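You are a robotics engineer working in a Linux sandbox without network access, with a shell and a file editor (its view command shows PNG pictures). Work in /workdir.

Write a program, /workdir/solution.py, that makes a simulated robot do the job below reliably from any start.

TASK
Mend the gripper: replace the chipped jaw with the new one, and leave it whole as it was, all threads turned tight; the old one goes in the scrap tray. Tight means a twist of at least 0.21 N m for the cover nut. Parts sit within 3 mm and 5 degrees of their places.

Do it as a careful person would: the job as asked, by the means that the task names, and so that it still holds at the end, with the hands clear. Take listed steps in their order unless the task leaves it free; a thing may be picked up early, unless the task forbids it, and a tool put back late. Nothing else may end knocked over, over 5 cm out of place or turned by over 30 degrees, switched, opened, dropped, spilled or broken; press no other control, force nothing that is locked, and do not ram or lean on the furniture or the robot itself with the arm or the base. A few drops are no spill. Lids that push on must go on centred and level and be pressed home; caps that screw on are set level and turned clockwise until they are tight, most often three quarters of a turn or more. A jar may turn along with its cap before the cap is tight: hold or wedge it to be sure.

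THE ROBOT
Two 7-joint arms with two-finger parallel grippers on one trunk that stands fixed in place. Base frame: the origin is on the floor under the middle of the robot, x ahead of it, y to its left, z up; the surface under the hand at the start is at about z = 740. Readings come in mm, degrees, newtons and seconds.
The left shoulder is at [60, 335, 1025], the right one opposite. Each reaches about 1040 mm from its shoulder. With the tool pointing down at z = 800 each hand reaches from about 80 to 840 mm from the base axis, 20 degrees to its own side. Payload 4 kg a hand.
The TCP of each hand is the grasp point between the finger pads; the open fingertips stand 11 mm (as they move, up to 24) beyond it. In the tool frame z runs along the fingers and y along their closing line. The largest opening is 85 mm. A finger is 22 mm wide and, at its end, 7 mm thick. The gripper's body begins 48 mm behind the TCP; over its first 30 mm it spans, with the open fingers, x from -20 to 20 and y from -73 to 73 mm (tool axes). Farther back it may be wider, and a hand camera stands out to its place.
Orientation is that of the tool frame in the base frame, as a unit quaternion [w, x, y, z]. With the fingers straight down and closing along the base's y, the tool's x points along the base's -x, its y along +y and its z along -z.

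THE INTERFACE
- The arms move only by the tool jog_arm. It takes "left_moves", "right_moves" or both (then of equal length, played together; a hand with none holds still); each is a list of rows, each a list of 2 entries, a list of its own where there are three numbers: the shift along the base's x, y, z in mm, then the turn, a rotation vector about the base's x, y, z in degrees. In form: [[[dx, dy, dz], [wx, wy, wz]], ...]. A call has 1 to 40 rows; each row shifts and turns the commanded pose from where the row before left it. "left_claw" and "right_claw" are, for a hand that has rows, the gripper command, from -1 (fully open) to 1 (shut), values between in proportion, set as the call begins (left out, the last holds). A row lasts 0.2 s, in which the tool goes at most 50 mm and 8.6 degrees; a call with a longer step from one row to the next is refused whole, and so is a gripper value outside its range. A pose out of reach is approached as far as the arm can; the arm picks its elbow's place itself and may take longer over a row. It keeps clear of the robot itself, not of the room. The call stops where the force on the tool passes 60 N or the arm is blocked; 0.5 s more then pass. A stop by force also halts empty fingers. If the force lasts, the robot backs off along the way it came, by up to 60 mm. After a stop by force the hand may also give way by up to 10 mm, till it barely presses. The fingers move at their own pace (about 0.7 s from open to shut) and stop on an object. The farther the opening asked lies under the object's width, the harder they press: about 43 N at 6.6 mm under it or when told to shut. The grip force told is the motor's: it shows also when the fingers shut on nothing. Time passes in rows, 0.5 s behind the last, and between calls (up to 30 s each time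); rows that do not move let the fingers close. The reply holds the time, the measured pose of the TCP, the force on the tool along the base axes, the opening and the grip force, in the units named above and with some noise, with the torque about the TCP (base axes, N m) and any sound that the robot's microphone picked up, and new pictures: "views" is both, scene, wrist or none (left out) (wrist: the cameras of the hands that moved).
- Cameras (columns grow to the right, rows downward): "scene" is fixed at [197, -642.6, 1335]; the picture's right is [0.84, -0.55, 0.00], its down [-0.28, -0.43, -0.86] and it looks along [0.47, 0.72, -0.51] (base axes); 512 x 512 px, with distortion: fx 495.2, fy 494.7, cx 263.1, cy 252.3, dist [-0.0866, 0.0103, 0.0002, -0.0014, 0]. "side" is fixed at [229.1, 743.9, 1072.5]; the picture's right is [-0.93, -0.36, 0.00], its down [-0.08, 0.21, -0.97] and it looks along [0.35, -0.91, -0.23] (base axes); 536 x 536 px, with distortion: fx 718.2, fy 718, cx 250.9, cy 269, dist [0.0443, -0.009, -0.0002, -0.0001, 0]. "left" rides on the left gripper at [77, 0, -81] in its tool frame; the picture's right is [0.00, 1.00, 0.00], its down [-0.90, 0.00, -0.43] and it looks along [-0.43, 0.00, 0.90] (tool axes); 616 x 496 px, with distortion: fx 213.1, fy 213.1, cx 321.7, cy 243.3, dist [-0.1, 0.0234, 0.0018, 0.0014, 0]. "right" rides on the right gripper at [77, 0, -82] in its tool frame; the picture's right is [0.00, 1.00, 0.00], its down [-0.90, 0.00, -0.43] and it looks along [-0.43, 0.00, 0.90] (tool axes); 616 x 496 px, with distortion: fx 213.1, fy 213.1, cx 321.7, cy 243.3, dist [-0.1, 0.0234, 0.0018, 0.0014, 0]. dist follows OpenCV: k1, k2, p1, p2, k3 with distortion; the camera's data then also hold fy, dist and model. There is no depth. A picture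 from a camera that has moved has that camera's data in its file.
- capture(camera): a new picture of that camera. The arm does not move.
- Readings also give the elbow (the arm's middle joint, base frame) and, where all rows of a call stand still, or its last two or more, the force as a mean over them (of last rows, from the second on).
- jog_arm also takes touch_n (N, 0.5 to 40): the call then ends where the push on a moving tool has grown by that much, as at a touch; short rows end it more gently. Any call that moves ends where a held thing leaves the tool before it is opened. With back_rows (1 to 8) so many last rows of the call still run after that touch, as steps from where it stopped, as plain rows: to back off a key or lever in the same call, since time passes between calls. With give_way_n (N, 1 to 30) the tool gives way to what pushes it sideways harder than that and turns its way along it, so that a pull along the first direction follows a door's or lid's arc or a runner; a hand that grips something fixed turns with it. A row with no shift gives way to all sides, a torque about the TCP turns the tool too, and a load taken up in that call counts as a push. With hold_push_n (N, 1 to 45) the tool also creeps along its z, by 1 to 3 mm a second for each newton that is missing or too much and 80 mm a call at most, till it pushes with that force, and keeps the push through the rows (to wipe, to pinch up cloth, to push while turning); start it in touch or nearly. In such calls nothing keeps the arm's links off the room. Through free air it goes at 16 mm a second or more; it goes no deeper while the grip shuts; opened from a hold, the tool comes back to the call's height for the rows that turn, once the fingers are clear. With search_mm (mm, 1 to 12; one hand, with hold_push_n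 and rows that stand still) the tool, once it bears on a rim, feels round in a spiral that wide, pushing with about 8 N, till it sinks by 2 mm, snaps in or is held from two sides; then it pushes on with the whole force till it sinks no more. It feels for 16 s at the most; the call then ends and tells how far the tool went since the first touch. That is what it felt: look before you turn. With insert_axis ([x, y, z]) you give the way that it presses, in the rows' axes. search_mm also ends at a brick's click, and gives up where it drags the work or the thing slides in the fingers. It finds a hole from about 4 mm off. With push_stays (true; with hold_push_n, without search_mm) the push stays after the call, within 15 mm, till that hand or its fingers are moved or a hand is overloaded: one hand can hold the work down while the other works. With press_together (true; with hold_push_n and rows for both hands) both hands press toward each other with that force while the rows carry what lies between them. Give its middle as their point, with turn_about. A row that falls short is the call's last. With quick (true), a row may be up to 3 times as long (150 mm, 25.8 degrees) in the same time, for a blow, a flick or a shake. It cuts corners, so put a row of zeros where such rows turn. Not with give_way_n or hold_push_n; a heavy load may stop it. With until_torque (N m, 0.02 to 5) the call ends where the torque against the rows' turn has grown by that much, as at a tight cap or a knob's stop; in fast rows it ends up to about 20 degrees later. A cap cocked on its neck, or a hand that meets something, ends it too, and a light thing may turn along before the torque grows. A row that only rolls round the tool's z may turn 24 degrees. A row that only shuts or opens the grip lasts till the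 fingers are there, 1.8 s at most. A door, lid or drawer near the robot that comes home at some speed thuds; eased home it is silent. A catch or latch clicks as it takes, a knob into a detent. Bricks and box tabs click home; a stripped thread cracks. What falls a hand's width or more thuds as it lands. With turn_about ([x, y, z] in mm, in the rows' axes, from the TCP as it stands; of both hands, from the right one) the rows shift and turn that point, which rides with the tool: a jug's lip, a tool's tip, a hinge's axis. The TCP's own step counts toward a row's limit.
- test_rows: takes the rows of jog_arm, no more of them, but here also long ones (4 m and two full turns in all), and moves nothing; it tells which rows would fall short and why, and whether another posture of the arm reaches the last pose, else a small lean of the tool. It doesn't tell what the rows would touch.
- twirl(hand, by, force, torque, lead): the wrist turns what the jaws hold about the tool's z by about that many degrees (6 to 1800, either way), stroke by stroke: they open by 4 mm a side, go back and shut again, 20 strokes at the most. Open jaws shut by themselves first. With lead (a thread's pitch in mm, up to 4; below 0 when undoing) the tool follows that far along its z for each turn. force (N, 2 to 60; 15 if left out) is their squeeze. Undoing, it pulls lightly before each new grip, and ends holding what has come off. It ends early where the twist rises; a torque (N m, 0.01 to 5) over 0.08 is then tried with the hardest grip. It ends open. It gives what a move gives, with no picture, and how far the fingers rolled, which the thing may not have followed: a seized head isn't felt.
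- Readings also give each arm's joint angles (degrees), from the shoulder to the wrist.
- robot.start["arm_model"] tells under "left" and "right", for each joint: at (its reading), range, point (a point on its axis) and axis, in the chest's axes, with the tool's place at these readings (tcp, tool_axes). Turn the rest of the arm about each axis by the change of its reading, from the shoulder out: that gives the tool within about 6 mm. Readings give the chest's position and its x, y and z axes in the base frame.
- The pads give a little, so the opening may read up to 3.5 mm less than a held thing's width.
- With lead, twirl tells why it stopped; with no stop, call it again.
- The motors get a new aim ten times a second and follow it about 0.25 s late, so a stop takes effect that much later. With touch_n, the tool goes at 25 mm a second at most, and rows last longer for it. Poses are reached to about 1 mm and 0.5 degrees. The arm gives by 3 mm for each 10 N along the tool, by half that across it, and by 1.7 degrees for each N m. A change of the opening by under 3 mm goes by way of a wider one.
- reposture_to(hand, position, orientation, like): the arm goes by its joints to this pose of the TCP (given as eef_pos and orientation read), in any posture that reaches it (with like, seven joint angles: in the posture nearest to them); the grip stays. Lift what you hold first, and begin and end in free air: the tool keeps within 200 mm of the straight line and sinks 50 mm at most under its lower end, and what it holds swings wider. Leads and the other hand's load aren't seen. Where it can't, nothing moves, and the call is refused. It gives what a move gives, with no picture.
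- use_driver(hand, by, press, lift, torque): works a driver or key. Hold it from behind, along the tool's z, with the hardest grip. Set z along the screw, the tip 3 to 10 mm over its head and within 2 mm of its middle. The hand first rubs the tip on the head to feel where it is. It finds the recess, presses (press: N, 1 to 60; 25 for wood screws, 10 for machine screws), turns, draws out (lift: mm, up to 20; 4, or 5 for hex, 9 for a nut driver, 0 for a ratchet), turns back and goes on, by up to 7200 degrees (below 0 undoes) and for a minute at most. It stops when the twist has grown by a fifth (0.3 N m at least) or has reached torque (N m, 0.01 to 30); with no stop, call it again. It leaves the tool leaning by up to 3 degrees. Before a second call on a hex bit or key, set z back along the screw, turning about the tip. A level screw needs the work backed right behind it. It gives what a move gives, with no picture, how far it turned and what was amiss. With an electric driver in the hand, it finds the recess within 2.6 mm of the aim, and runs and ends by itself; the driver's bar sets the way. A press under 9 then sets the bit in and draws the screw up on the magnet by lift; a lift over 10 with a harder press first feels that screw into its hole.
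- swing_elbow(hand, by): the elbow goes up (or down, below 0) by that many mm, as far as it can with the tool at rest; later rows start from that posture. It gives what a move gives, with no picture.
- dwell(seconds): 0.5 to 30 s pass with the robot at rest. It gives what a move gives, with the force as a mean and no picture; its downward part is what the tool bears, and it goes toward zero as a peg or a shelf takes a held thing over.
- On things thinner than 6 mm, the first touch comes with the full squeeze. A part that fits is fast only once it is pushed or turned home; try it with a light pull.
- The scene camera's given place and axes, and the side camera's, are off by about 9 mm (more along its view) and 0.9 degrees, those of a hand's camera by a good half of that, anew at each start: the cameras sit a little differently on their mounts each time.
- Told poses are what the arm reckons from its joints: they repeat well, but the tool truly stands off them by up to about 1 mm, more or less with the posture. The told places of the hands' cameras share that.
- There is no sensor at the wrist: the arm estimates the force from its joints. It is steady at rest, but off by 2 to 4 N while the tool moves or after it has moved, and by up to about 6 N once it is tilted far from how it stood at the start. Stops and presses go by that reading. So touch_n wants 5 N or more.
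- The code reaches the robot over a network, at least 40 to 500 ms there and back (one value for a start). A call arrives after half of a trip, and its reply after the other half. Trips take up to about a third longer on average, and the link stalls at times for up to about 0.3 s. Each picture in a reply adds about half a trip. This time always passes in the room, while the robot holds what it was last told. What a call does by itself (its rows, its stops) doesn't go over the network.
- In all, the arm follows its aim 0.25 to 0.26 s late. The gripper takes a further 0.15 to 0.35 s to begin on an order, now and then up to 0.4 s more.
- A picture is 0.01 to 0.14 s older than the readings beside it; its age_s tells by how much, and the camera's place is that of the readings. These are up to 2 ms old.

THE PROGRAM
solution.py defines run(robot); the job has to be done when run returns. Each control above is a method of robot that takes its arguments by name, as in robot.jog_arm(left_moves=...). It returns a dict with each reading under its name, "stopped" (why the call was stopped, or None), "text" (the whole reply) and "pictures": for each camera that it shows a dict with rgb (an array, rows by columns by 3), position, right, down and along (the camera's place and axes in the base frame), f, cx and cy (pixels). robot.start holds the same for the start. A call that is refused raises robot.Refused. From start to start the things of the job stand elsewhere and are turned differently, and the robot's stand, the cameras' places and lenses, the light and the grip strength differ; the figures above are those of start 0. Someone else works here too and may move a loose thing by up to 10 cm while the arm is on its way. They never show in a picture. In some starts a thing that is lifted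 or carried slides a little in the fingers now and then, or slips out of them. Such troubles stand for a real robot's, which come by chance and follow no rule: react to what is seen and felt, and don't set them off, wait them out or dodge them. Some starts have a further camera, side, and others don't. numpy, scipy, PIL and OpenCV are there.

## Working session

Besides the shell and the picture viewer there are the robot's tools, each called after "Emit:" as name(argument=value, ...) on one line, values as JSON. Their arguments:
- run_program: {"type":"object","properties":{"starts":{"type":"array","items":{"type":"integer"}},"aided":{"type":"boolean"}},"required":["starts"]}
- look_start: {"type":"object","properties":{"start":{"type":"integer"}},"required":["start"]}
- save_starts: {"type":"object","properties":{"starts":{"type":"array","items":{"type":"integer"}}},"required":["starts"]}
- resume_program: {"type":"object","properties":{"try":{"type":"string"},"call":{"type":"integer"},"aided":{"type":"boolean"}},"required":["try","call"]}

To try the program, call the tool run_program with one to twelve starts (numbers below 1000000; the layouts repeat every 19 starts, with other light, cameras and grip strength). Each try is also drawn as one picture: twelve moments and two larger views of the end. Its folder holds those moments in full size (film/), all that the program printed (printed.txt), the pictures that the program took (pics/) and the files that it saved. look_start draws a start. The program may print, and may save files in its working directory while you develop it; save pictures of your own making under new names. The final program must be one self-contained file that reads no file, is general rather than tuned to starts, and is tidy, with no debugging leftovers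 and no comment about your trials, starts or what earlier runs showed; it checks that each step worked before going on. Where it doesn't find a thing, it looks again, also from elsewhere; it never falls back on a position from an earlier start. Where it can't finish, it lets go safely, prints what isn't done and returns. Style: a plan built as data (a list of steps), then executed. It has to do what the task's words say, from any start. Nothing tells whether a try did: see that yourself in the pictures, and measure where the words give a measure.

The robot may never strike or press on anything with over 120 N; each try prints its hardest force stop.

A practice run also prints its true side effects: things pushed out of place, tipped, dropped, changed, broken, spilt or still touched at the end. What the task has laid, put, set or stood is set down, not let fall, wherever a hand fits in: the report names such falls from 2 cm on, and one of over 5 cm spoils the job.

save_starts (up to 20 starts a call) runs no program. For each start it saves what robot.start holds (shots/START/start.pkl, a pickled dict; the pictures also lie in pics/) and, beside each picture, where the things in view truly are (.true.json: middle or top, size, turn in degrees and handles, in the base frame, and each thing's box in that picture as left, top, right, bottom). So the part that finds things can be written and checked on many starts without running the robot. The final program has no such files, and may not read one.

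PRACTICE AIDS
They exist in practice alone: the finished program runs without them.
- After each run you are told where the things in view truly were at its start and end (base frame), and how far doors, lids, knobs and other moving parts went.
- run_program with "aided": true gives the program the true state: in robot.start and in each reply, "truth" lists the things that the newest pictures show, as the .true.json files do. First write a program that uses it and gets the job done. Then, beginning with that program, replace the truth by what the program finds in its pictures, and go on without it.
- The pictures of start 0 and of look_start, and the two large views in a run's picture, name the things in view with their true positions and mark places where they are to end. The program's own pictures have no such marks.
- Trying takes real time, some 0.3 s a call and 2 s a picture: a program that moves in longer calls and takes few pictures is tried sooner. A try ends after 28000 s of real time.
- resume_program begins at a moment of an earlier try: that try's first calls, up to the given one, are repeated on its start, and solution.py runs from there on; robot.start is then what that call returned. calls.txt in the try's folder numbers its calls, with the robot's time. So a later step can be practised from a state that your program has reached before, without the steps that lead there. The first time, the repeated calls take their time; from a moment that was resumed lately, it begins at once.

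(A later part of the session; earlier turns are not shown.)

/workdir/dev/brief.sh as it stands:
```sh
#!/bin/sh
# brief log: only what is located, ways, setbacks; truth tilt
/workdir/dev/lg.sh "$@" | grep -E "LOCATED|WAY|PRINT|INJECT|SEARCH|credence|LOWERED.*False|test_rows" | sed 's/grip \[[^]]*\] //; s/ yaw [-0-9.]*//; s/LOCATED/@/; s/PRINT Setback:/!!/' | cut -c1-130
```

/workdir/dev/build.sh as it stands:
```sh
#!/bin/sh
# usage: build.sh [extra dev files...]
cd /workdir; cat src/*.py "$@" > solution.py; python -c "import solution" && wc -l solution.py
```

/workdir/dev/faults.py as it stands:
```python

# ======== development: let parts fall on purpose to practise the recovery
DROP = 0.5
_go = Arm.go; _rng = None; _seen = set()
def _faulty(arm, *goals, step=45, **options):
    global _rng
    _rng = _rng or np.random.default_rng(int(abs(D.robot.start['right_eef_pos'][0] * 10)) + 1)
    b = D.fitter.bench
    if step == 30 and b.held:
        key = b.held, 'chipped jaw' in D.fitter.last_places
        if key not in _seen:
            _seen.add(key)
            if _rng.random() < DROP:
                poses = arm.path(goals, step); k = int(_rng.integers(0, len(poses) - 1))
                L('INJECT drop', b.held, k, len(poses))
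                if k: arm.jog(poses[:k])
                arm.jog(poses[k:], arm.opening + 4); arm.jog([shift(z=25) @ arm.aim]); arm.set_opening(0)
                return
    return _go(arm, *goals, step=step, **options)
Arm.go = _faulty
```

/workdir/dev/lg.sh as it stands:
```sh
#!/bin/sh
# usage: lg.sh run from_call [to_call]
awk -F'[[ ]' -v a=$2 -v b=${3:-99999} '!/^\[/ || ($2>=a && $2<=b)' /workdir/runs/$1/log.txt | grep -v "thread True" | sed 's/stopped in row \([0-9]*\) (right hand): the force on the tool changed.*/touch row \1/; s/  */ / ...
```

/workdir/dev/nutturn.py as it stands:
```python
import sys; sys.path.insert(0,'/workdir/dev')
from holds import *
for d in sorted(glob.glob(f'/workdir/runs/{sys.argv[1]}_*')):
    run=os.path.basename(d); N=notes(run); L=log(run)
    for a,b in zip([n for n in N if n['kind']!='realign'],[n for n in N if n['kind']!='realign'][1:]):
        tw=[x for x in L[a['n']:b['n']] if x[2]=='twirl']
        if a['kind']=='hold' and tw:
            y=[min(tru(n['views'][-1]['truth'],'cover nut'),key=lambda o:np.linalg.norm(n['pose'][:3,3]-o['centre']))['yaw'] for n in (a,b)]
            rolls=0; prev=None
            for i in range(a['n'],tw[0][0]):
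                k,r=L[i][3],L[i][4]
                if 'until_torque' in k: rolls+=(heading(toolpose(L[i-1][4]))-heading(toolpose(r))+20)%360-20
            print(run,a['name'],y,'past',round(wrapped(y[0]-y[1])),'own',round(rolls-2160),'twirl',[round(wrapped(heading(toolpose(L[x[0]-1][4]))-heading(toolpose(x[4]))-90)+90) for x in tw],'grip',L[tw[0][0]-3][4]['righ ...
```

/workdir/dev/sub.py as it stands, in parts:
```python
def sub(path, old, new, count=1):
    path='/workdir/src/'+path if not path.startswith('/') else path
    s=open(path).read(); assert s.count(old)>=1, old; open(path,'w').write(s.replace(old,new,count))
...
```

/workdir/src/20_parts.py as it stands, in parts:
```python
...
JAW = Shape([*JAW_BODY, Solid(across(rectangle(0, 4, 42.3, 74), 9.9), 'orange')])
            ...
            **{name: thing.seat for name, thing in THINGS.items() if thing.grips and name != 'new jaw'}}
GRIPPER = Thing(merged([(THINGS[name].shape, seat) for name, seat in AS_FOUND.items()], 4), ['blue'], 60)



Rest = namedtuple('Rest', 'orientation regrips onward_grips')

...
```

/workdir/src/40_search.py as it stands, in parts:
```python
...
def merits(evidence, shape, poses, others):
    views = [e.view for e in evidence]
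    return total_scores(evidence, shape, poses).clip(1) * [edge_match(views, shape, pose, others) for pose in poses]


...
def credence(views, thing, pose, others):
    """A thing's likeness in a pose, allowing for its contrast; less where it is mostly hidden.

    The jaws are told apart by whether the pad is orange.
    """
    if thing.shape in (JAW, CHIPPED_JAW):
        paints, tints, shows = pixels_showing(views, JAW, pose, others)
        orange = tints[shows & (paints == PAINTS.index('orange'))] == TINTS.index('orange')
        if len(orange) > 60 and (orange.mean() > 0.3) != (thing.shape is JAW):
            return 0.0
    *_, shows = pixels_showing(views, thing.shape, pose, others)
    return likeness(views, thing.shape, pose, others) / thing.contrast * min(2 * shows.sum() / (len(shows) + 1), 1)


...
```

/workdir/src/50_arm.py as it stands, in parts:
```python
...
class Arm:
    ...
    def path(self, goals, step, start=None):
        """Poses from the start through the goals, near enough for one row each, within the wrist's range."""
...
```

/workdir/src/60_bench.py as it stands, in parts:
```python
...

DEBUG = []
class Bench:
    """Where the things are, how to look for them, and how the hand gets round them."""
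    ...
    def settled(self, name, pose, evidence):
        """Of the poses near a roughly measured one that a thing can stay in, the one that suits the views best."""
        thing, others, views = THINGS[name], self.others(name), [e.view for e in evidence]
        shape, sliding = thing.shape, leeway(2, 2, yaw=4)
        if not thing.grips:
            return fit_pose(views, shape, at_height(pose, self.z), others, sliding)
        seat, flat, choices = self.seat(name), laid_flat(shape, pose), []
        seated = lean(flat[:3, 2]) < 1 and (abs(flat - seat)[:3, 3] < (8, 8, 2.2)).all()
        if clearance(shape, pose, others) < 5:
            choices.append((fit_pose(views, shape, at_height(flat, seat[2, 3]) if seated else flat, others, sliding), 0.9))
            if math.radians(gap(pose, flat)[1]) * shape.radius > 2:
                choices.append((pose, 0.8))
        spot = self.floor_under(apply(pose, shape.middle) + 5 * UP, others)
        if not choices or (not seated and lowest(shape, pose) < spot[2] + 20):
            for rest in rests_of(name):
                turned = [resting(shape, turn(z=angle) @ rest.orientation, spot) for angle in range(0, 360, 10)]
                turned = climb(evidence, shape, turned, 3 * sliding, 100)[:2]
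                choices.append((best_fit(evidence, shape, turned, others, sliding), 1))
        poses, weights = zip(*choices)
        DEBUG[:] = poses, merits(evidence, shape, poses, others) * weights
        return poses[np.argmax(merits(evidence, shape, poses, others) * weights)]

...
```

```bash
cd /workdir && python - <<'E'
import sys; sys.path.insert(0,'dev')
from sub import *
sub('40_search.py',"if len(orange) > 60 and (orange.mean() > 0.3) != (thing.shape is JAW):","if len(orange) > 60 and (orange.mean() < 0.35 if thing.shape is JAW else orange.mean() > 0.55):")
sub('60_bench.py',"DEBUG = []\n","")
sub('60_bench.py',"        DEBUG[:] = poses, merits(evidence, shape, poses, others) * weights\n","")
sub('20_parts.py',"['blue'], 60)\n\n\n\nRest","['blue'], 60)\nRest")
E
time python dev/t_rec.py 011
```

```text
chipped jaw 24 cred [0.   0.47 0.61 0.72] err50 [0.25 0.43 0.37 0.   0.44] max [ 21.98 273.23  48.01   0.09  30.51] t 1.8
      [('6', 391, 0.0, [1.1, -62.2, -0.0, 0.0, 0.0]), ('6', 420, 0.0, [22.0, 273.2, -48.0, 0.0, 0.0]), ('9', 266, 0.62, [0.2, 2.0, 2.7, 0.0, 0.0])]
cover nut 101 cred [0.41 0.49 0.55 0.69] err50 [ 0.35  0.32  0.42  0.   18.99] max [ 1.61  1.38  0.81  0.   89.53] t 1.9
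      [('9', 506, 0.41, [0.7, 1.1, 0.8, 0.0, 0.0])]
drive wedge 45 cred [0.38 0.47 0.56 0.66] err50 [0.54 0.3  0.42 0.   0.42] max [1.86 1.77 0.81 0.   1.53] t 1.8
      [('3', 210, 0.4, [-1.2, 0.0, -0.4, 0.0, 0.0]), ('3', 322, 0.38, [-0.8, 0.5, -0.4, 0.0, 0.0])]
gripper cover 46 cred [0.59 0.6  0.62 0.68] err50 [0.39 0.32 0.42 0.   0.28] max [1.48 1.91 0.81 0.   0.91] t 1.6
      []
gripper jaw 10 cred [0.58 0.67 0.71 0.79] err50 [0.34 0.24 0.42 0.   0.22] max [1.11 1.3  0.81 0.   0.46] t 1.0
      []
gripper jaw* 10 cred [0.53 0.6  0.63 0.69] err50 [0.4  0.25 0.42 0.   0.19] max [0.86 1.05 0.81 0.   0.7 ] t 0.8
      []
new jaw 23 cred [0.56 0.59 0.67 0.78] err50 [0.54 0.4  0.42 0.   0.35] max [1.32 1.38 0.81 0.   1.11] t 1.6
      []
new jaw* 10 cred [0.53 0.6  0.64 0.69] err50 [0.56 0.57 0.42 0.   0.44] max [1.5  0.72 0.81 0.   1.83] t 0.8
      []
scrap tray 24 cred [0.48 0.5  0.58 0.67] err50 [0.77 0.38 0.14 0.   0.33] max [1.85 1.77 1.31 2.57 1.63] t 1.9
      []
real	4m58.080s
user	9m22.102s
sys	0m13.824s
```

```bash
cd /workdir && dev/build.sh dev/trace.py dev/faults.py
```

```text
1702 solution.py
```

Emit:
run_program(starts=[1,7,8,12], aided=true)

```text
start 1: the program ran to its end; ended at 1233 s after 479 calls; force stops 0; side effects: none; picture: runs/013_start1/film.png
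truly, at the start (base frame, mm): gripper jaw middle [590.0, -65.0, 829.0], turned 90.0 degrees; new jaw middle [468.0, -182.0, 777.0], turned 83.0 degrees; gripper cover middle [590.0, -100.0, 824.0], turned -90.0 degrees; cover nut middle [546.0, -100.0, 830.0], turned -90.0 degrees; cover nut middle [634.0, -100.0, 830.0], turned -90.0 degrees; chipped jaw middle [590.0, -135.0, 829.0], turned -90.0 degrees; scrap top [610.0, 200.0, 744.0], turned -90.0 degrees; scrap tray middle [610.0, 200.0, 757.0], turned -90.0 degrees
truly, at the end (base frame, mm): gripper jaw middle [590.0, -65.0, 829.0], turned 90.0 degrees; new jaw middle [473.0, -195.0, 777.0], turned 84.0 degrees; drive wedge middle [590.0, -100.0, 802.0], turned -90.0 degrees; gripper cover middle [384.0, -27.0, 755.0], turned 99.0 degrees; cover nut middle [412.0, -49.0, 753.0], turned -140.0 degrees; cover nut middle [570.0, -241.0, 750.0], turned -54.0 degrees; chipped jaw middle [590.0, -135.0, 829.0], turned -90.0 degrees; scrap top [610.0, 200.0, 744.0], turned -90.0 degrees
Setback: the first nut slipped out of the fingers.
Setback: the cover slipped out of the fingers.
Setback: the cover is not to be seen.
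Setback: the cover is not to be seen.
Not done: lift off the cover; take out the drive wedge; put the chipped jaw in the scrap tray; see that the good jaw is

start 7: the program ran to its end; ended at 2007 s after 857 calls; force stops 0; side effects: gr jaw old was dropped, not set down; gr nut1 was dropped, not set down; gr wedge was dropped, not set down; picture: runs/013_start7/film.png
truly, at the start (base frame, mm): gripper jaw middle [590.0, -165.0, 829.0], turned 90.0 degrees; new jaw middle [379.0, -314.0, 777.0], turned 108.0 degrees; gripper cover middle [590.0, -200.0, 824.0], turned -90.0 degrees; cover nut middle [546.0, -200.0, 830.0], turned -90.0 degrees; cover nut middle [634.0, -200.0, 830.0], turned -90.0 degrees; chipped jaw middle [590.0, -235.0, 829.0], turned -90.0 degrees; scrap top [610.0, 100.0, 744.0], turned -90.0 degrees; scrap tray middle [610.0, 100.0, 757.0], turned -90.0 degrees; leaflet middle [842.0, -122.0, 873.0], turned -85.0 degrees
truly, at the end (base frame, mm): gripper jaw middle [590.0, -165.0, 829.0], turned 90.0 degrees; new jaw middle [590.0, -235.0, 829.0], turned -90.0 degrees; drive wedge middle [590.0, -200.0, 802.0], turned -90.0 degrees; gripper cover middle [591.0, -200.0, 824.0], turned -90.0 degrees; cover nut middle [546.0, -200.0, 830.0], turned 10.0 degrees; cover nut middle [634.0, -200.0, 830.0], turned 154.0 degrees; chipped jaw middle [603.0, 101.0, 755.0], turned -122.0 degrees; scrap top [612.0, 101.0, 744.0], turned -90.0 degrees
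Setback: the second nut slipped out of the fingers.
Setback: the wedge slipped out of the fingers.
Setback: the chipped jaw slipped out of the fingers.
Setback: the tray is no longer where it was.
Setback: the chipped jaw is no longer where it was.
Setback: the new jaw slipped out of the fingers.
Setback: the wedge slipped out of the fingers.
Setback: the second nut slipped out of the fingers.
The gripper is mended.

start 8: the program ran to its end; ended at 1821 s after 811 calls; force stops 0; side effects: none; picture: runs/013_start8/film.png
truly, at the start (base frame, mm): gripper jaw middle [590.0, -15.0, 829.0], turned 90.0 degrees; new jaw middle [410.0, -67.0, 777.0], turned -50.0 degrees; gripper cover middle [590.0, -50.0, 824.0], turned -90.0 degrees; cover nut middle [546.0, -50.0, 830.0], turned -90.0 degrees; cover nut middle [634.0, -50.0, 830.0], turned -90.0 degrees; chipped jaw middle [590.0, -85.0, 829.0], turned -90.0 degrees; scrap top [610.0, 250.0, 744.0], turned -90.0 degrees; scrap tray middle [610.0, 250.0, 757.0], turned -90.0 degrees
truly, at the end (base frame, mm): gripper jaw middle [590.0, -15.0, 829.0], turned 90.0 degrees; new jaw middle [590.0, -85.0, 829.0], turned -90.0 degrees; drive wedge middle [590.0, -50.0, 802.0], turned 90.0 degrees; gripper cover middle [591.0, -50.0, 824.0], turned -90.0 degrees; cover nut middle [546.0, -50.0, 830.0], turned -111.0 degrees; cover nut middle [634.0, -50.0, 830.0], turned 11.0 degrees; chipped jaw middle [601.0, 226.0, 755.0], turned 158.0 degrees; scrap top [610.0, 250.0, 744.0], turned -90.0 degrees
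Setback: the first nut slipped out of the fingers.
Setback: the arm stopped on its way (stopped in row 15 (right hand): the held thing left the tool; the command
Setback: the cover slipped out of the fingers.
Setback: the chipped jaw slipped out of the fingers.
Setback: the new jaw slipped out of the fingers.
Setback: the wedge slipped out of the fingers.
Setback: the second nut slipped out of the fingers.
Setback: the first nut slipped out of the fingers.
Setback: the arm stopped on its way (stopped in row 7 (right hand): the held thing left the tool; the commande
The gripper is mended.

start 12: the program ran to its end; ended at 869 s after 327 calls; force stops 0; side effects: gr nut0 is still touched; picture: runs/013_start12/film.png
truly, at the start (base frame, mm): gripper jaw middle [590.0, -65.0, 829.0], turned 90.0 degrees; new jaw middle [725.0, -26.0, 777.0], turned 96.0 degrees; drive wedge middle [590.0, -100.0, 802.0], turned -90.0 degrees; gripper cover middle [590.0, -100.0, 824.0], turned -90.0 degrees; cover nut middle [546.0, -100.0, 830.0], turned -90.0 degrees; cover nut middle [634.0, -100.0, 830.0], turned -90.0 degrees; chipped jaw middle [590.0, -135.0, 829.0], turned -90.0 degrees; scrap top [610.0, 200.0, 744.0], turned -90.0 degrees; scrap tray middle [610.0, 200.0, 757.0], turned -90.0 degrees
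truly, at the end (base frame, mm): gripper jaw middle [590.0, -65.0, 829.0], turned 90.0 degrees; new jaw middle [725.0, -26.0, 777.0], turned 96.0 degrees; drive wedge middle [590.0, -100.0, 802.0], turned -90.0 degrees; gripper cover middle [590.0, -100.0, 824.0], turned -90.0 degrees; cover nut middle [75.0, -216.0, 754.0], turned 44.0 degrees; cover nut middle [634.0, -100.0, 830.0], turned -90.0 degrees; chipped jaw middle [590.0, -135.0, 829.0], turned -90.0 degrees; scrap top [610.0, 200.0, 744.0], turned -90.0 degrees
Setback: the first nut slipped out of the fingers.
Setback: the first nut is not to be seen.
Setback: the first nut is not to be seen.
Not done: unscrew the first cover nut; unscrew the second cover nut; lift off the cover; take out the drive wedge; put t
```

```bash
cd /workdir; for s in 1 12; do echo == $s; dev/brief.sh 013_start$s 0 | head -60; done
```

```text
== 1
[7] credence 0.38 [1, 2, 3] [ 596.6 -104.7 736.6] h-89.8 l0.0
[7] credence 0.05 [1, 2, 3] [ 954.2 -756.2 741.6] h-91.5 l0.0
[7] credence 0.36 [1, 2, 3] [ 596.9 -104.6 736.2] h90.5 l0.0
[19] credence 0.25 [1, 2, 3] [892.1 -85.4 739.6] h14.8 l0.0
[23] @ first nut [546.4 -99.9 820.3] h-90.4 l0.0 ERR [0.4 0.1 0.3] tilt 0
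[24] WAY first nut bench h120.0 l180.0 29 goal [470.3 -39.9 740.3] h-90.4 l0.0 [(0, 4), (0, -6)]
[89] INJECT drop first nut 5 15
[93] !! the first nut slipped out of the fingers.
[98] credence 0.34 [14, 15] [483.9 -63.9 760.3] h38.1 l180.0
[98] SEARCH first nut [508.9 -69.4 859. ]
[104] credence 0.33 [16, 17, 18] [483. -62.8 760.3] h40.9 l180.0
[110] credence 0.00 [19, 20, 21] [766.9 88.6 758.4] h134.6 l90.0
[110] credence 0.33 [16, 17, 18] [482.4 -63.7 760.3] h41.7 l180.0
[122] credence 0.38 [25, 26, 27] [484.8 -62.9 760.3] h-19.9 l180.0
[122] @ first nut [484.8 -62.9 760.3] h89.6 l180.0 ERR [ 1.8 3.1 -3.7] tilt 90
[123] WAY first nut bench h180.0 l55.0 29 goal [430.3 -69.9 755.3] h179.6 l90.0 [(55, -124), (35, -126)]
[142] @ first nut [426.3 -53.6 740.3] h-90.4 l0.0 ERR [0.3 0.4 0.3] tilt 0
[146] @ second nut [ 634.3 -100. 820.3] h-90.4 l0.0 ERR [ 0.3 -0. 0.3] tilt 0
[147] WAY second nut bench h120.0 l180.0 29 goal [ 570.3 -239.9 740.3] h-90.4 l0.0 [(0, 7), (0, 19)]
[223] @ second nut [ 570.1 -241.5 740.3] h-90.4 l0.0 ERR [ 0.1 -0.5 0.3] tilt 0
[227] @ cover [ 590.5 -100. 812.3] h-90.5 l0.0 ERR [ 0.5 -0. 0.3] tilt 0
[228] WAY cover bench h157.5 l180.0 26 goal [ 350.3 -159.9 740.3] h-90.5 l0.0 [(0, 43), (0, 36)]
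[235] INJECT drop cover 4 10
[239] !! the cover slipped out of the fingers.
[244] credence 0.00 [44, 45] [587.9 -99.7 812.3] h89.7 l0.0
[244] SEARCH cover [ 470.1 -130.3 903. ]
[256] credence 0.21 [49, 50, 51] [381.7 -26.1 740.3] h-83.1 l0.0
[262] credence 0.16 [52, 53, 54] [381.9 -27.1 740.3] h-80.3 l0.0
[268] credence 0.00 [55, 56, 57] [591.6 -97.9 749.3] h-90.8 l0.0
[280] credence 0.21 [61, 62, 63] [381.4 -25.5 740.3] h-83.0 l0.0
[286] credence 0.18 [64, 65, 66] [381.3 -27.1 740.3] h-80.3 l0.0
[286] credence 0.19 [58, 59, 60] [385.3 -23.4 740.3] h100.6 l0.0
[298] credence 0.21 [70, 71, 72] [382.8 -25.5 740.3] h97.4 l0.0
[304] credence 0.22 [73, 74, 75] [382.7 -26.3 740.3] h98.4 l0.0
[310] credence 0.14 [76, 77, 78] [383.4 -25. 740.3] h95.4 l0.0
[322] credence 0.21 [82, 83, 84] [381.1 -26.9 740.3] h-82.5 l0.0
[328] credence 0.21 [85, 86, 87] [384.7 -24.1 740.3] h100.2 l0.0
[334] credence 0.22 [88, 89, 90] [384.2 -25.1 740.3] h99.5 l0.0
[346] credence 0.19 [94, 95, 96] [381.4 -25.2 740.3] h-84.2 l0.0
[352] credence 0.19 [97, 98, 99] [381.5 -28.3 740.3] h98.5 l0.0
[358] credence 0.00 [100, 101, 102] [ 886.5 -158.4 740.3] h158.3 l0.0
[358] !! the cover is not to be seen.
[363] credence 0.00 [103, 104] [ 593.4 -103.5 792.3] h89.8 l0.0
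[363] SEARCH cover [ 470.1 -130.3 903. ]
[375] credence 0.22 [108, 109, 110] [381.9 -26.8 740.3] h97.2 l0.0
[381] credence 0.16 [111, 112, 113] [380.5 -26.9 740.3] h-81.8 l0.0
[387] credence 0.21 [114, 115, 116] [383.6 -26. 740.3] h99.7 l0.0
[399] credence 0.21 [120, 121, 122] [382.2 -26.8 740.3] h98.4 l0.0
[405] credence 0.19 [123, 124, 125] [381.7 -26.4 740.3] h-80.3 l0.0
[405] credence 0.21 [117, 118, 119] [386.4 -22.7 740.3] h101.7 l0.0
[417] credence 0.22 [129, 130, 131] [382.8 -25.5 740.3] h97.5 l0.0
[423] credence 0.23 [132, 133, 134] [383.1 -25.9 740.3] h99.4 l0.0
[429] credence 0.16 [135, 136, 137] [385.6 -22.5 740.3] h100.2 l0.0
[441] credence 0.20 [141, 142, 143] [381.1 -25. 740.3] h-84.3 l0.0
[447] credence 0.21 [144, 145, 146] [384.8 -24. 740.3] h100.6 l0.0
[453] credence 0.21 [147, 148, 149] [384. -25.1 740.3] h99.6 l0.0
[465] credence 0.19 [153, 154, 155] [381.1 -25.4 740.3] h95.3 l0.0
[471] credence 0.20 [156, 157, 158] [382. -28.2 740.3] h99.4 l0.0
[477] credence 0.00 [159, 160, 161] [ 871.1 -143.8 754.3] h100.7 l14.1
[477] !! the cover is not to be seen.
== 12
[7] credence 0.30 [1, 2, 3] [ 587.6 -103.7 745.6] h-90.1 l0.0
[7] credence 0.05 [1, 2, 3] [ 886.3 -168.4 741.4] h95.5 l0.0
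[7] credence 0.26 [1, 2, 3] [ 588.5 -101.7 743.9] h88.8 l0.0
[23] @ first nut [ 546.3 -100.7 819.5] h-90.4 l0.0 ERR [ 0.3 -0.7 -0.5] tilt 0
[24] WAY first nut bench h120.0 l180.0 29 goal [470.4 -40.5 739.5] h-90.4 l0.0 [(0, 4), (0, -6)]
[89] INJECT drop first nut 4 15
[93] !! the first nut slipped out of the fingers.
[98] credence 0.00 [14, 15] [ 538.5 -101.9 747.2] h-120.3 l59.1
[98] SEARCH first nut [508.8 -70.2 857.4]
[110] credence 0.02 [19, 20, 21] [663.4 169.2 754.4] h89.2 l90.0
[116] credence 0.03 [22, 23, 24] [727.3 -11.9 759.5] h17.1 l180.0
[122] credence 0.26 [25, 26, 27] [641.7 -99.7 844.7] h-141.0 l145.4
[134] credence 0.00 [31, 32, 33] [ 540. -118.8 757.2] h-127.9 l103.5
[140] credence 0.00 [34, 35, 36] [ 313.2 -328.5 754.4] h152.3 l90.0
[146] credence 0.25 [37, 38, 39] [ 634.5 -100.5 849.5] h-123.9 l180.0
[158] credence 0.00 [43, 44, 45] [675.7 -60.4 763.4] h-92.4 l90.0
[164] credence 0.02 [46, 47, 48] [728.9 -21.1 759.5] h138.8 l180.0
[176] credence 0.03 [52, 53, 54] [619.1 265.2 754.4] h179.9 l90.0
[182] credence 0.02 [55, 56, 57] [652.1 268.1 754.4] h-1.8 l90.0
[188] credence 0.03 [58, 59, 60] [647.7 282.1 739.5] h-110.8 l0.0
[194] credence 0.00 [61, 62, 63] [583.7 -85.3 754.9] h152.8 l90.0
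[200] credence 0.00 [64, 65, 66] [811.6 98.9 754.4] h80.1 l90.0
[206] credence 0.03 [67, 68, 69] [ 819.4 -170.5 786.1] h92.4 l105.8
[206] !! the first nut is not to be seen.
[211] credence 0.00 [70, 71] [ 534.9 -109.5 793.2] h-95.3 l11.2
[211] SEARCH first nut [508.8 -70.2 857.4]
[223] credence 0.24 [75, 76, 77] [ 639.9 -105.1 845.7] h174.6 l150.0
[229] credence 0.03 [78, 79, 80] [728.4 -12. 759.5] h99.4 l180.0
[235] credence 0.11 [81, 82, 83] [807.2 -79.6 751.4] h-25.8 l90.0
[247] credence 0.00 [87, 88, 89] [ 532.5 -109.9 751.6] h-87.8 l90.0
[253] credence 0.01 [90, 91, 92] [ 276. -339.3 747.2] h-91.2 l59.1
[259] credence 0.20 [93, 94, 95] [ 634.2 -100.6 847.7] h-10.9 l180.0
[271] credence 0.00 [99, 100, 101] [644.2 -98.9 756.2] h2.0 l59.1
[277] credence 0.00 [102, 103, 104] [662. -11.4 747.2] h131.7 l59.1
[283] credence 0.01 [105, 106, 107] [731. -21.2 747.2] h-147.5 l59.1
[295] credence 0.02 [111, 112, 113] [646.7 265.7 754.4] h-4.4 l90.0
[301] credence 0.00 [114, 115, 116] [751.5 242.1 747.2] h31.3 l59.1
[307] credence 0.00 [117, 118, 119] [798.6 264. 747.2] h121.5 l59.1
[313] credence 0.00 [120, 121, 122] [592.2 -99.3 747.7] h-60.1 l59.1
[319] credence 0.01 [123, 124, 125] [ 812.3 -162.3 763.7] h83.1 l71.6
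[325] credence 0.00 [126, 127, 128] [816.4 77.3 747.2] h-144.0 l59.1
[325] !! the first nut is not to be seen.
[327] PRINT Not done: unscrew the first cover nut; unscrew the second cover nut; lift off the cover; take out the drive wedge; put
```

View /workdir/runs/013_start1/film.png

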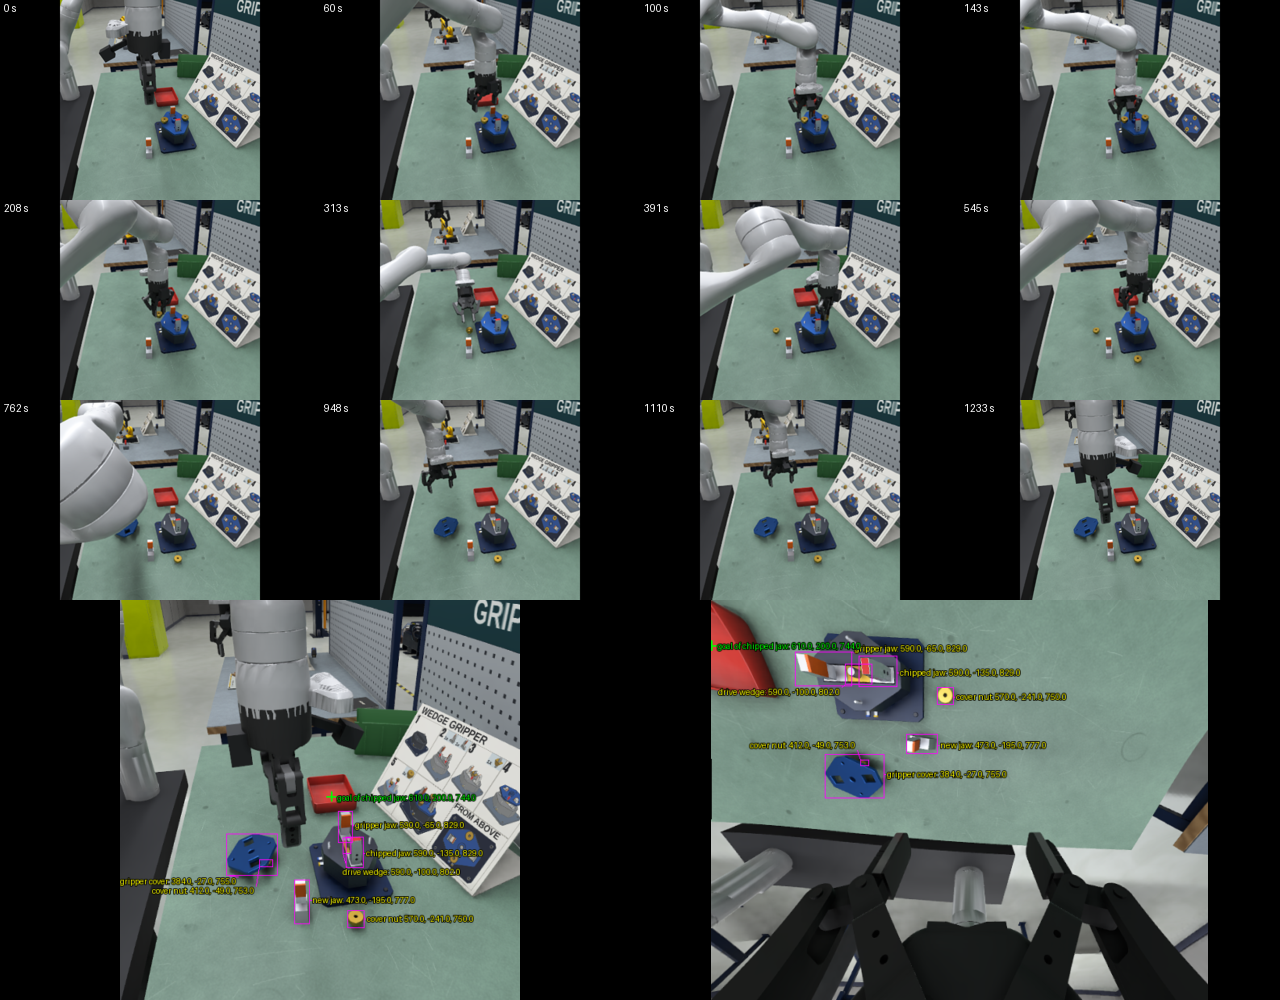

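View /workdir/runs/013_start12/film.png

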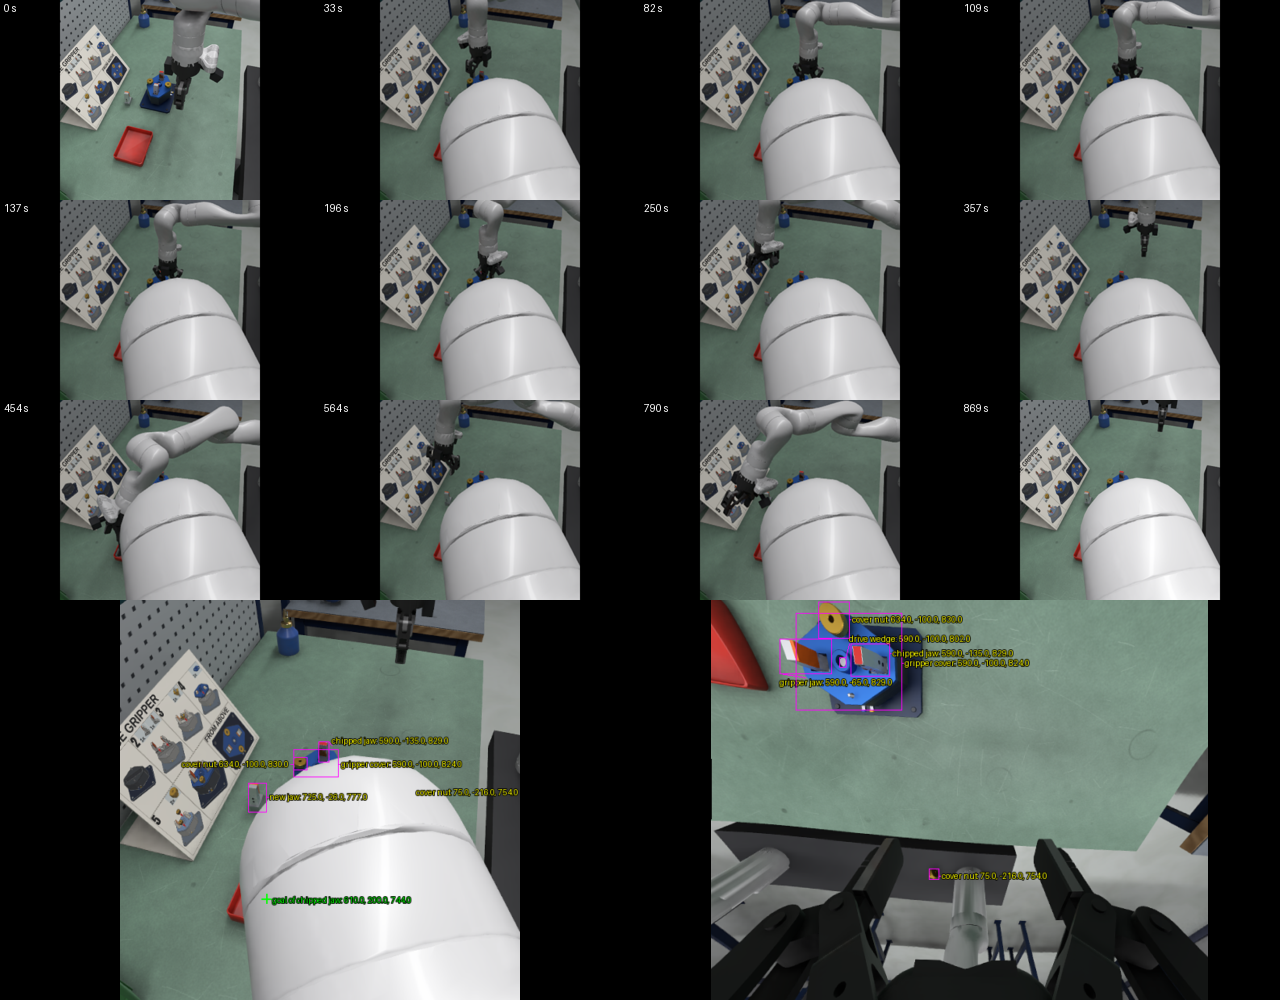

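```bash
cd /workdir && for s in 7 8; do echo == $s; dev/brief.sh 013_start$s 20 | grep -v "credence 0.[01]" | awk '/INJECT|!!|SEARCH|credence/ || (/@/ && !/l0.0 .*tilt 0/) || (/WAY/ && !/l180.0/)' | head -60; done; python dev/nutturn.py 013
```

```text
== 7
[171] INJECT drop second nut 5 18
[175] !! the second nut slipped out of the fingers.
[180] SEARCH second nut [ 603.2 -268.4 906.6]
[186] credence 0.38 [23, 24, 25] [ 649.4 -255.8 763.7] h-135.6 l90.0
[210] credence 0.35 [35, 36, 37] [ 649.2 -255.8 763.7] h-134.4 l90.0
[210] @ second nut [ 649.4 -255.8 763.7] h179.4 l90.0 ERR [ 1.4 1.3 -0.3] tilt 90
[211] WAY second nut bench h-45.1 l75.6 31 rough goal [ 579.4 -344.6 754.7] h-120.6 l90.0 [(15, -38), (15, -14)]
[229] @ second nut [ 579.7 -344.5 754.7] h-24.5 l90.0 ERR [0.1 0.5 0.7] tilt 90
[230] WAY second nut bench h-0.0 l135.0 29 goal [ 610.8 -359.5 739.8] h95.5 l0.0 [(45, 149), (45, 100)]
[283] INJECT drop wedge 2 7
[287] !! the wedge slipped out of the fingers.
[292] SEARCH wedge [ 540.4 -129.7 924.4]
[304] @ wedge [378.9 -76. 751.3] h38.0 l90.0 ERR [ 0.1 0.9 -0.7] tilt 90
[305] WAY wedge bench h-90.0 l130.0 14 goal [450.8 -59.5 739.8] h38.0 l0.0 [(40, -82), (50, -89)]
[339] INJECT drop chipped jaw 11 13
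[343] !! the chipped jaw slipped out of the fingers.
[352] SEARCH chipped jaw [593.7 -66.3 937.1]
[364] credence 0.38 [85, 86, 87] [612.6 113.1 753.5] h-86.2 l52.6
[370] @ chipped jaw [610. 115.3 754.3] h-83.1 l61.4 ERR [0.3 1.2 0. ] tilt 61
[371] WAY chipped jaw tray h90.0 l90.0 22 goal [589.4 129.3 756.1] h-143.1 l91.9 [(29, -30), (2, -91)]
[381] !! the tray is no longer where it was.
[399] @ chipped jaw [457.2 35.8 752.1] h-113.1 l91.9 ERR [ 0.3 1.2 -0.1] tilt 92
[400] WAY chipped jaw tray h90.0 l90.0 22 goal [589.1 129.6 756.1] h-143.1 l91.9 [(2, -61), (2, -91)]
[402] !! the chipped jaw is no longer where it was.
[411] SEARCH chipped jaw [491.3 21.2 750.9]
[417] @ chipped jaw [442.5 104.5 752.1] h-121.5 l91.9 ERR [ 1. 1.1 -0.1] tilt 92
[418] WAY chipped jaw tray h90.0 l90.0 22 goal [567.8 119.2 756.1] h-121.5 l91.9 [(2, -76), (2, -69)]
[440] @ chipped jaw [571.7 121. 756.1] h-121.6 l91.9 ERR [ 0.2 0.5 -0.1] tilt 92
[456] INJECT drop new jaw 15 22
[460] !! the new jaw slipped out of the fingers.
[465] SEARCH new jaw [ 484.9 -273.5 883.4]
[477] @ new jaw [ 354.7 -340.4 752.1] h58.8 l91.9 ERR [ 0.4 0.5 -0.1] tilt 92
[478] WAY new jaw bench h-90.0 l135.0 22 goal [ 450.7 -319.5 739.8] h-1.2 l0.0 [(47, -27), (45, -96)]
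[547] INJECT drop wedge 5 8
[551] !! the wedge slipped out of the fingers.
[556] @ wedge [413.9 -50.6 751.3] h91.1 l90.0 ERR [ 0.9 0.9 -0.7] tilt 90
[557] WAY wedge bench h-90.0 l130.0 14 goal [490.8 -59.1 739.8] h31.1 l0.0 [(40, -33), (50, -93)]
[635] INJECT drop second nut 2 7
[639] !! the second nut slipped out of the fingers.
[644] SEARCH second nut [ 623.4 -278.4 896.3]
[656] @ second nut [ 651.5 -498.2 754.7] h-149.2 l90.0 ERR [0.6 1. 0.7] tilt 90
[657] WAY second nut bench h-0.0 l90.0 29 goal [ 623.1 -463.5 747.5] h30.8 l59.1 [(0, 39), (31, 43)]
[675] @ second nut [ 623.1 -463.4 747.5] h31.4 l59.1 ERR [ 0.4 0.1 -0.4] tilt 58
[676] WAY second nut bench h-0.0 l145.0 29 goal [ 630.5 -399.1 739.8] h61.4 l0.0 [(24, 43), (35, 69)]
[767] SEARCH first nut [ 472.8 -137.8 749.8]
[856] @ chipped jaw [571.7 121.1 756.1] h-121.8 l91.9 ERR [ 0.1 0.5 -0.1] tilt 92
== 8
[89] INJECT drop first nut 12 16
[93] !! the first nut slipped out of the fingers.
[189] !! the arm stopped on its way (the held thing left the tool; the commanded pose is now the measured one).
[202] INJECT drop cover 1 9
[206] !! the cover slipped out of the fingers.
[211] SEARCH cover [ 521.3 -140.1 910.4]
[223] @ cover [480.6 -52.7 764.1] h-61.8 l24.3 ERR [1.7 0.4 1. ] tilt 24
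[274] WAY chipped jaw tray h180.0 l164.0 20 goal [600.4 226.5 745.6] h-119.8 l0.0 [(16, 66), (16, 14)]
[281] INJECT drop chipped jaw 8 12
[285] !! the chipped jaw slipped out of the fingers.
[294] SEARCH chipped jaw [596.4 70.3 938.7]
[306] @ chipped jaw [556.4 129. 754. ] h-85.0 l91.9 ERR [1.5 0.7 1.8] tilt 92
[307] WAY chipped jaw tray h90.0 l70.0 22 goal [585.3 193. 758. ] h155.0 l91.9 [(18, 140), (18, 18)]
[329] @ chipped jaw [588.6 191.9 758. ] h157.1 l91.9 ERR [1.9 0.1 1.8] tilt 92
[345] INJECT drop new jaw 5 7
[349] !! the new jaw slipped out of the fingers.
[354] SEARCH new jaw [499.9 -76.3 895.6]
[366] @ new jaw [581.5 -80. 817.4] h-89.4 l83.7 ERR [2.1 0.7 1.5] tilt 84
[367] WAY new jaw bench h90.0 l90.0 22 goal [419.6 -72. 754. ] h-119.4 l91.9 [(31, -22), (2, -59)]
[385] @ new jaw [420.9 -70.4 754. ] h-120.3 l91.9 ERR [ 1.8 -0.1 1.8] tilt 92
[386] WAY new jaw bench h90.0 l125.0 22 goal [411.8 -10.2 741.6] h-150.3 l0.0 [(37, -60), (55, -105)]
[447] @ wedge [478.4 82.5 753.1] h170.9 l90.0 ERR [1. 0.9 1.1] tilt 90
[448] WAY wedge bench h90.0 l90.0 14 goal [496.9 137.1 753.1] h170.9 l90.0 [(0, 39), (0, 36)]
[455] INJECT drop wedge 0 3
[458] !! the wedge slipped out of the fingers.
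[463] @ wedge [434.8 62.8 753.1] h29.1 l90.0 ERR [1.5 1.3 1.1] tilt 90
[464] WAY wedge bench h-90.0 l90.0 14 goal [472.9 117.5 753.1] h-0.9 l90.0 [(0, 77), (0, 45)]
[482] @ wedge [474.4 117.5 753.1] h178.7 l90.0 ERR [1.7 0.5 1.1] tilt 90
[483] WAY wedge bench h90.0 l135.0 14 goal [492.5 149.5 741.6] h-121.3 l0.0 [(45, -134), (45, -81)]
[561] INJECT drop second nut 2 7
[565] !! the second nut slipped out of the fingers.
[570] SEARCH second nut [ 603.7 -120. 907.3]
[582] @ second nut [ 608.3 -181.6 761.6] h89.2 l180.0 ERR [ 2.3 -0.6 1.6] tilt 180
[583] WAY second nut bench h0.0 l45.0 29 goal [ 543.5 -184.8 756.6] h59.2 l90.0 [(45, 75), (45, 131)]
[601] @ second nut [ 542.7 -187.6 756.6] h157.4 l90.0 ERR [ 2.5 -0.4 2.6] tilt 90
[602] WAY second nut bench h-0.0 l130.0 29 goal [ 592.1 -209.9 741.6] h97.4 l0.0 [(40, -44), (50, 86)]
[693] SEARCH first nut [487.7 0.1 751.6]
[713] INJECT drop first nut 0 6
[716] !! the first nut slipped out of the fingers.
[728] !! the arm stopped on its way (the held thing left the tool; the commanded pose is now the measured one).
[810] @ chipped jaw [588.8 191.8 758. ] h157.1 l91.9 ERR [ 2.1 -0.1 1.8] tilt 92
013_start7 second nut [-172.0, 154.0] past 34 own 4 twirl [34] grip 0.1 [None]
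013_start7 first nut [42.0, 10.0] past 32 own 2 twirl [34] grip 0.1 [None]
013_start8 second nut [43.0, 11.0] past 32 own 2 twirl [33] grip 0.0 [None]
013_start8 first nut [-82.0, -111.0] past 29 own 0 twirl [15] grip 0.1 [None]
```

```bash
cd /workdir && for d in runs/011_* runs/010_*; do r=$(basename $d); echo == $r; dev/brief.sh $r 20 | grep -A3 -E "slipped|left the tool" | grep -E "!!|@" | cut -c1-120; done
```

```text
== 011_start0
[216] !! the arm stopped on its way (the held thing left the tool; the commanded pose is now the measured one).
[221] @ wedge [589.9 -99.5 773.8] h-90.0 l0.0 ERR [-0.1 0.5 -0.2] tilt 0
[240] @ wedge [ 469.4 -220.3 739.8] h-89.9 l0.0 ERR [-0.6 0.7 -0.2] tilt 0
[332] !! the cover slipped out of the fingers.
[337] @ cover [ 392.2 -139.3 739.8] h-104.9 l0.0 ERR [ 0.2 0.7 -0.2] tilt 0
[358] @ cover [589.7 -99.9 811.8] h-89.9 l0.0 ERR [-0.3 0.1 -0.2] tilt 0
== 011_start10
== 011_start11
== 011_start13
== 011_start14
[317] !! the arm stopped on its way (the held thing left the tool; the commanded pose is now the measured one).
[322] @ wedge [486.4 -58.7 739.4] h-89.9 l0.0 ERR [-0.6 0.3 -0.6] tilt 0
== 011_start15
[428] !! the arm stopped on its way (the held thing left the tool; the commanded pose is now the measured one).
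[433] @ first nut [520.7 11.1 739.6] h-90.5 l0.0 ERR [ 0.7 0.1 -0.4] tilt 0
[491] !! the fingers did not get hold of the first nut.
== 011_start16
[246] !! the arm stopped on its way (the held thing left the tool; the commanded pose is now the measured one).
[257] @ tray [610.2 250.1 739.5] h90.2 l0.0 ERR [0.2 0.1 0. ] tilt 0
[415] !! the arm stopped on its way (the held thing left the tool; the commanded pose is now the measured one).
[420] @ cover [352.2 -71.2 739.5] h-100.2 l0.0 ERR [-0.8 -1.2 -0.5] tilt 0
[439] @ cover [589.6 -50.2 811.5] h-90.4 l0.0 ERR [-0.4 -0.2 -0.5] tilt 0
== 011_start2
[101] !! the first nut slipped out of the fingers.
[106] @ first nut [ 545.8 -100. 825.2] h-90.2 l0.0 ERR [-0.2 -0. -0.8] tilt 0
[130] @ first nut [467.9 -41.4 739.6] h-90.2 l0.0 ERR [-0.1 -0.4 -0.4] tilt 0
[226] !! the arm stopped on its way (the held thing left the tool; the commanded pose is now the measured one).
[237] @ cover [ 389.5 -159.8 739.6] h-97.4 l0.0 ERR [-0.5 0.2 -0.4] tilt 0
[241] @ wedge [ 589.2 -100.5 773.6] h-89.7 l0.0 ERR [-0.8 -0.5 -0.4] tilt 0
[405] !! the arm stopped on its way (the held thing left the tool; the commanded pose is now the measured one).
[410] @ second nut [ 608.9 -242.2 739.6] h-90.2 l0.0 ERR [-0.1 -0.2 -0.4] tilt 0
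[482] @ second nut [ 633.4 -100.2 819.6] h-90.4 l0.0 ERR [-0.6 -0.2 -0.4] tilt 0
== 011_start3
== 011_start4
[172] !! the second nut slipped out of the fingers.
[189] @ second nut [741.4 116.7 754.5] h-17.9 l90.1 ERR [-0.2 -1.2 0.5] tilt 90
[199] !! the arm stopped on its way (the held thing left the tool; the commanded pose is now the measured one).
[216] @ second nut [480.7 36.7 760.3] h-115.2 l177.8 ERR [-0.2 0.1 0.3] tilt 180
== 011_start6
[291] !! the wedge slipped out of the fingers.
[332] @ wedge [552.2 240.1 749.2] h89.0 l85.4 ERR [ 1.3 0.7 -0.6] tilt 90
== 011_start9
[334] !! the arm stopped on its way (the held thing left the tool; the commanded pose is now the measured one).
[339] @ cover [ 391. -108.1 740.8] h-93.8 l0.0 ERR [1. 1.9 0.8] tilt 0
[358] @ cover [ 591.4 -149.1 812.8] h-90.2 l0.0 ERR [0.4 0.9 0.8] tilt 0
== 010_start1
```

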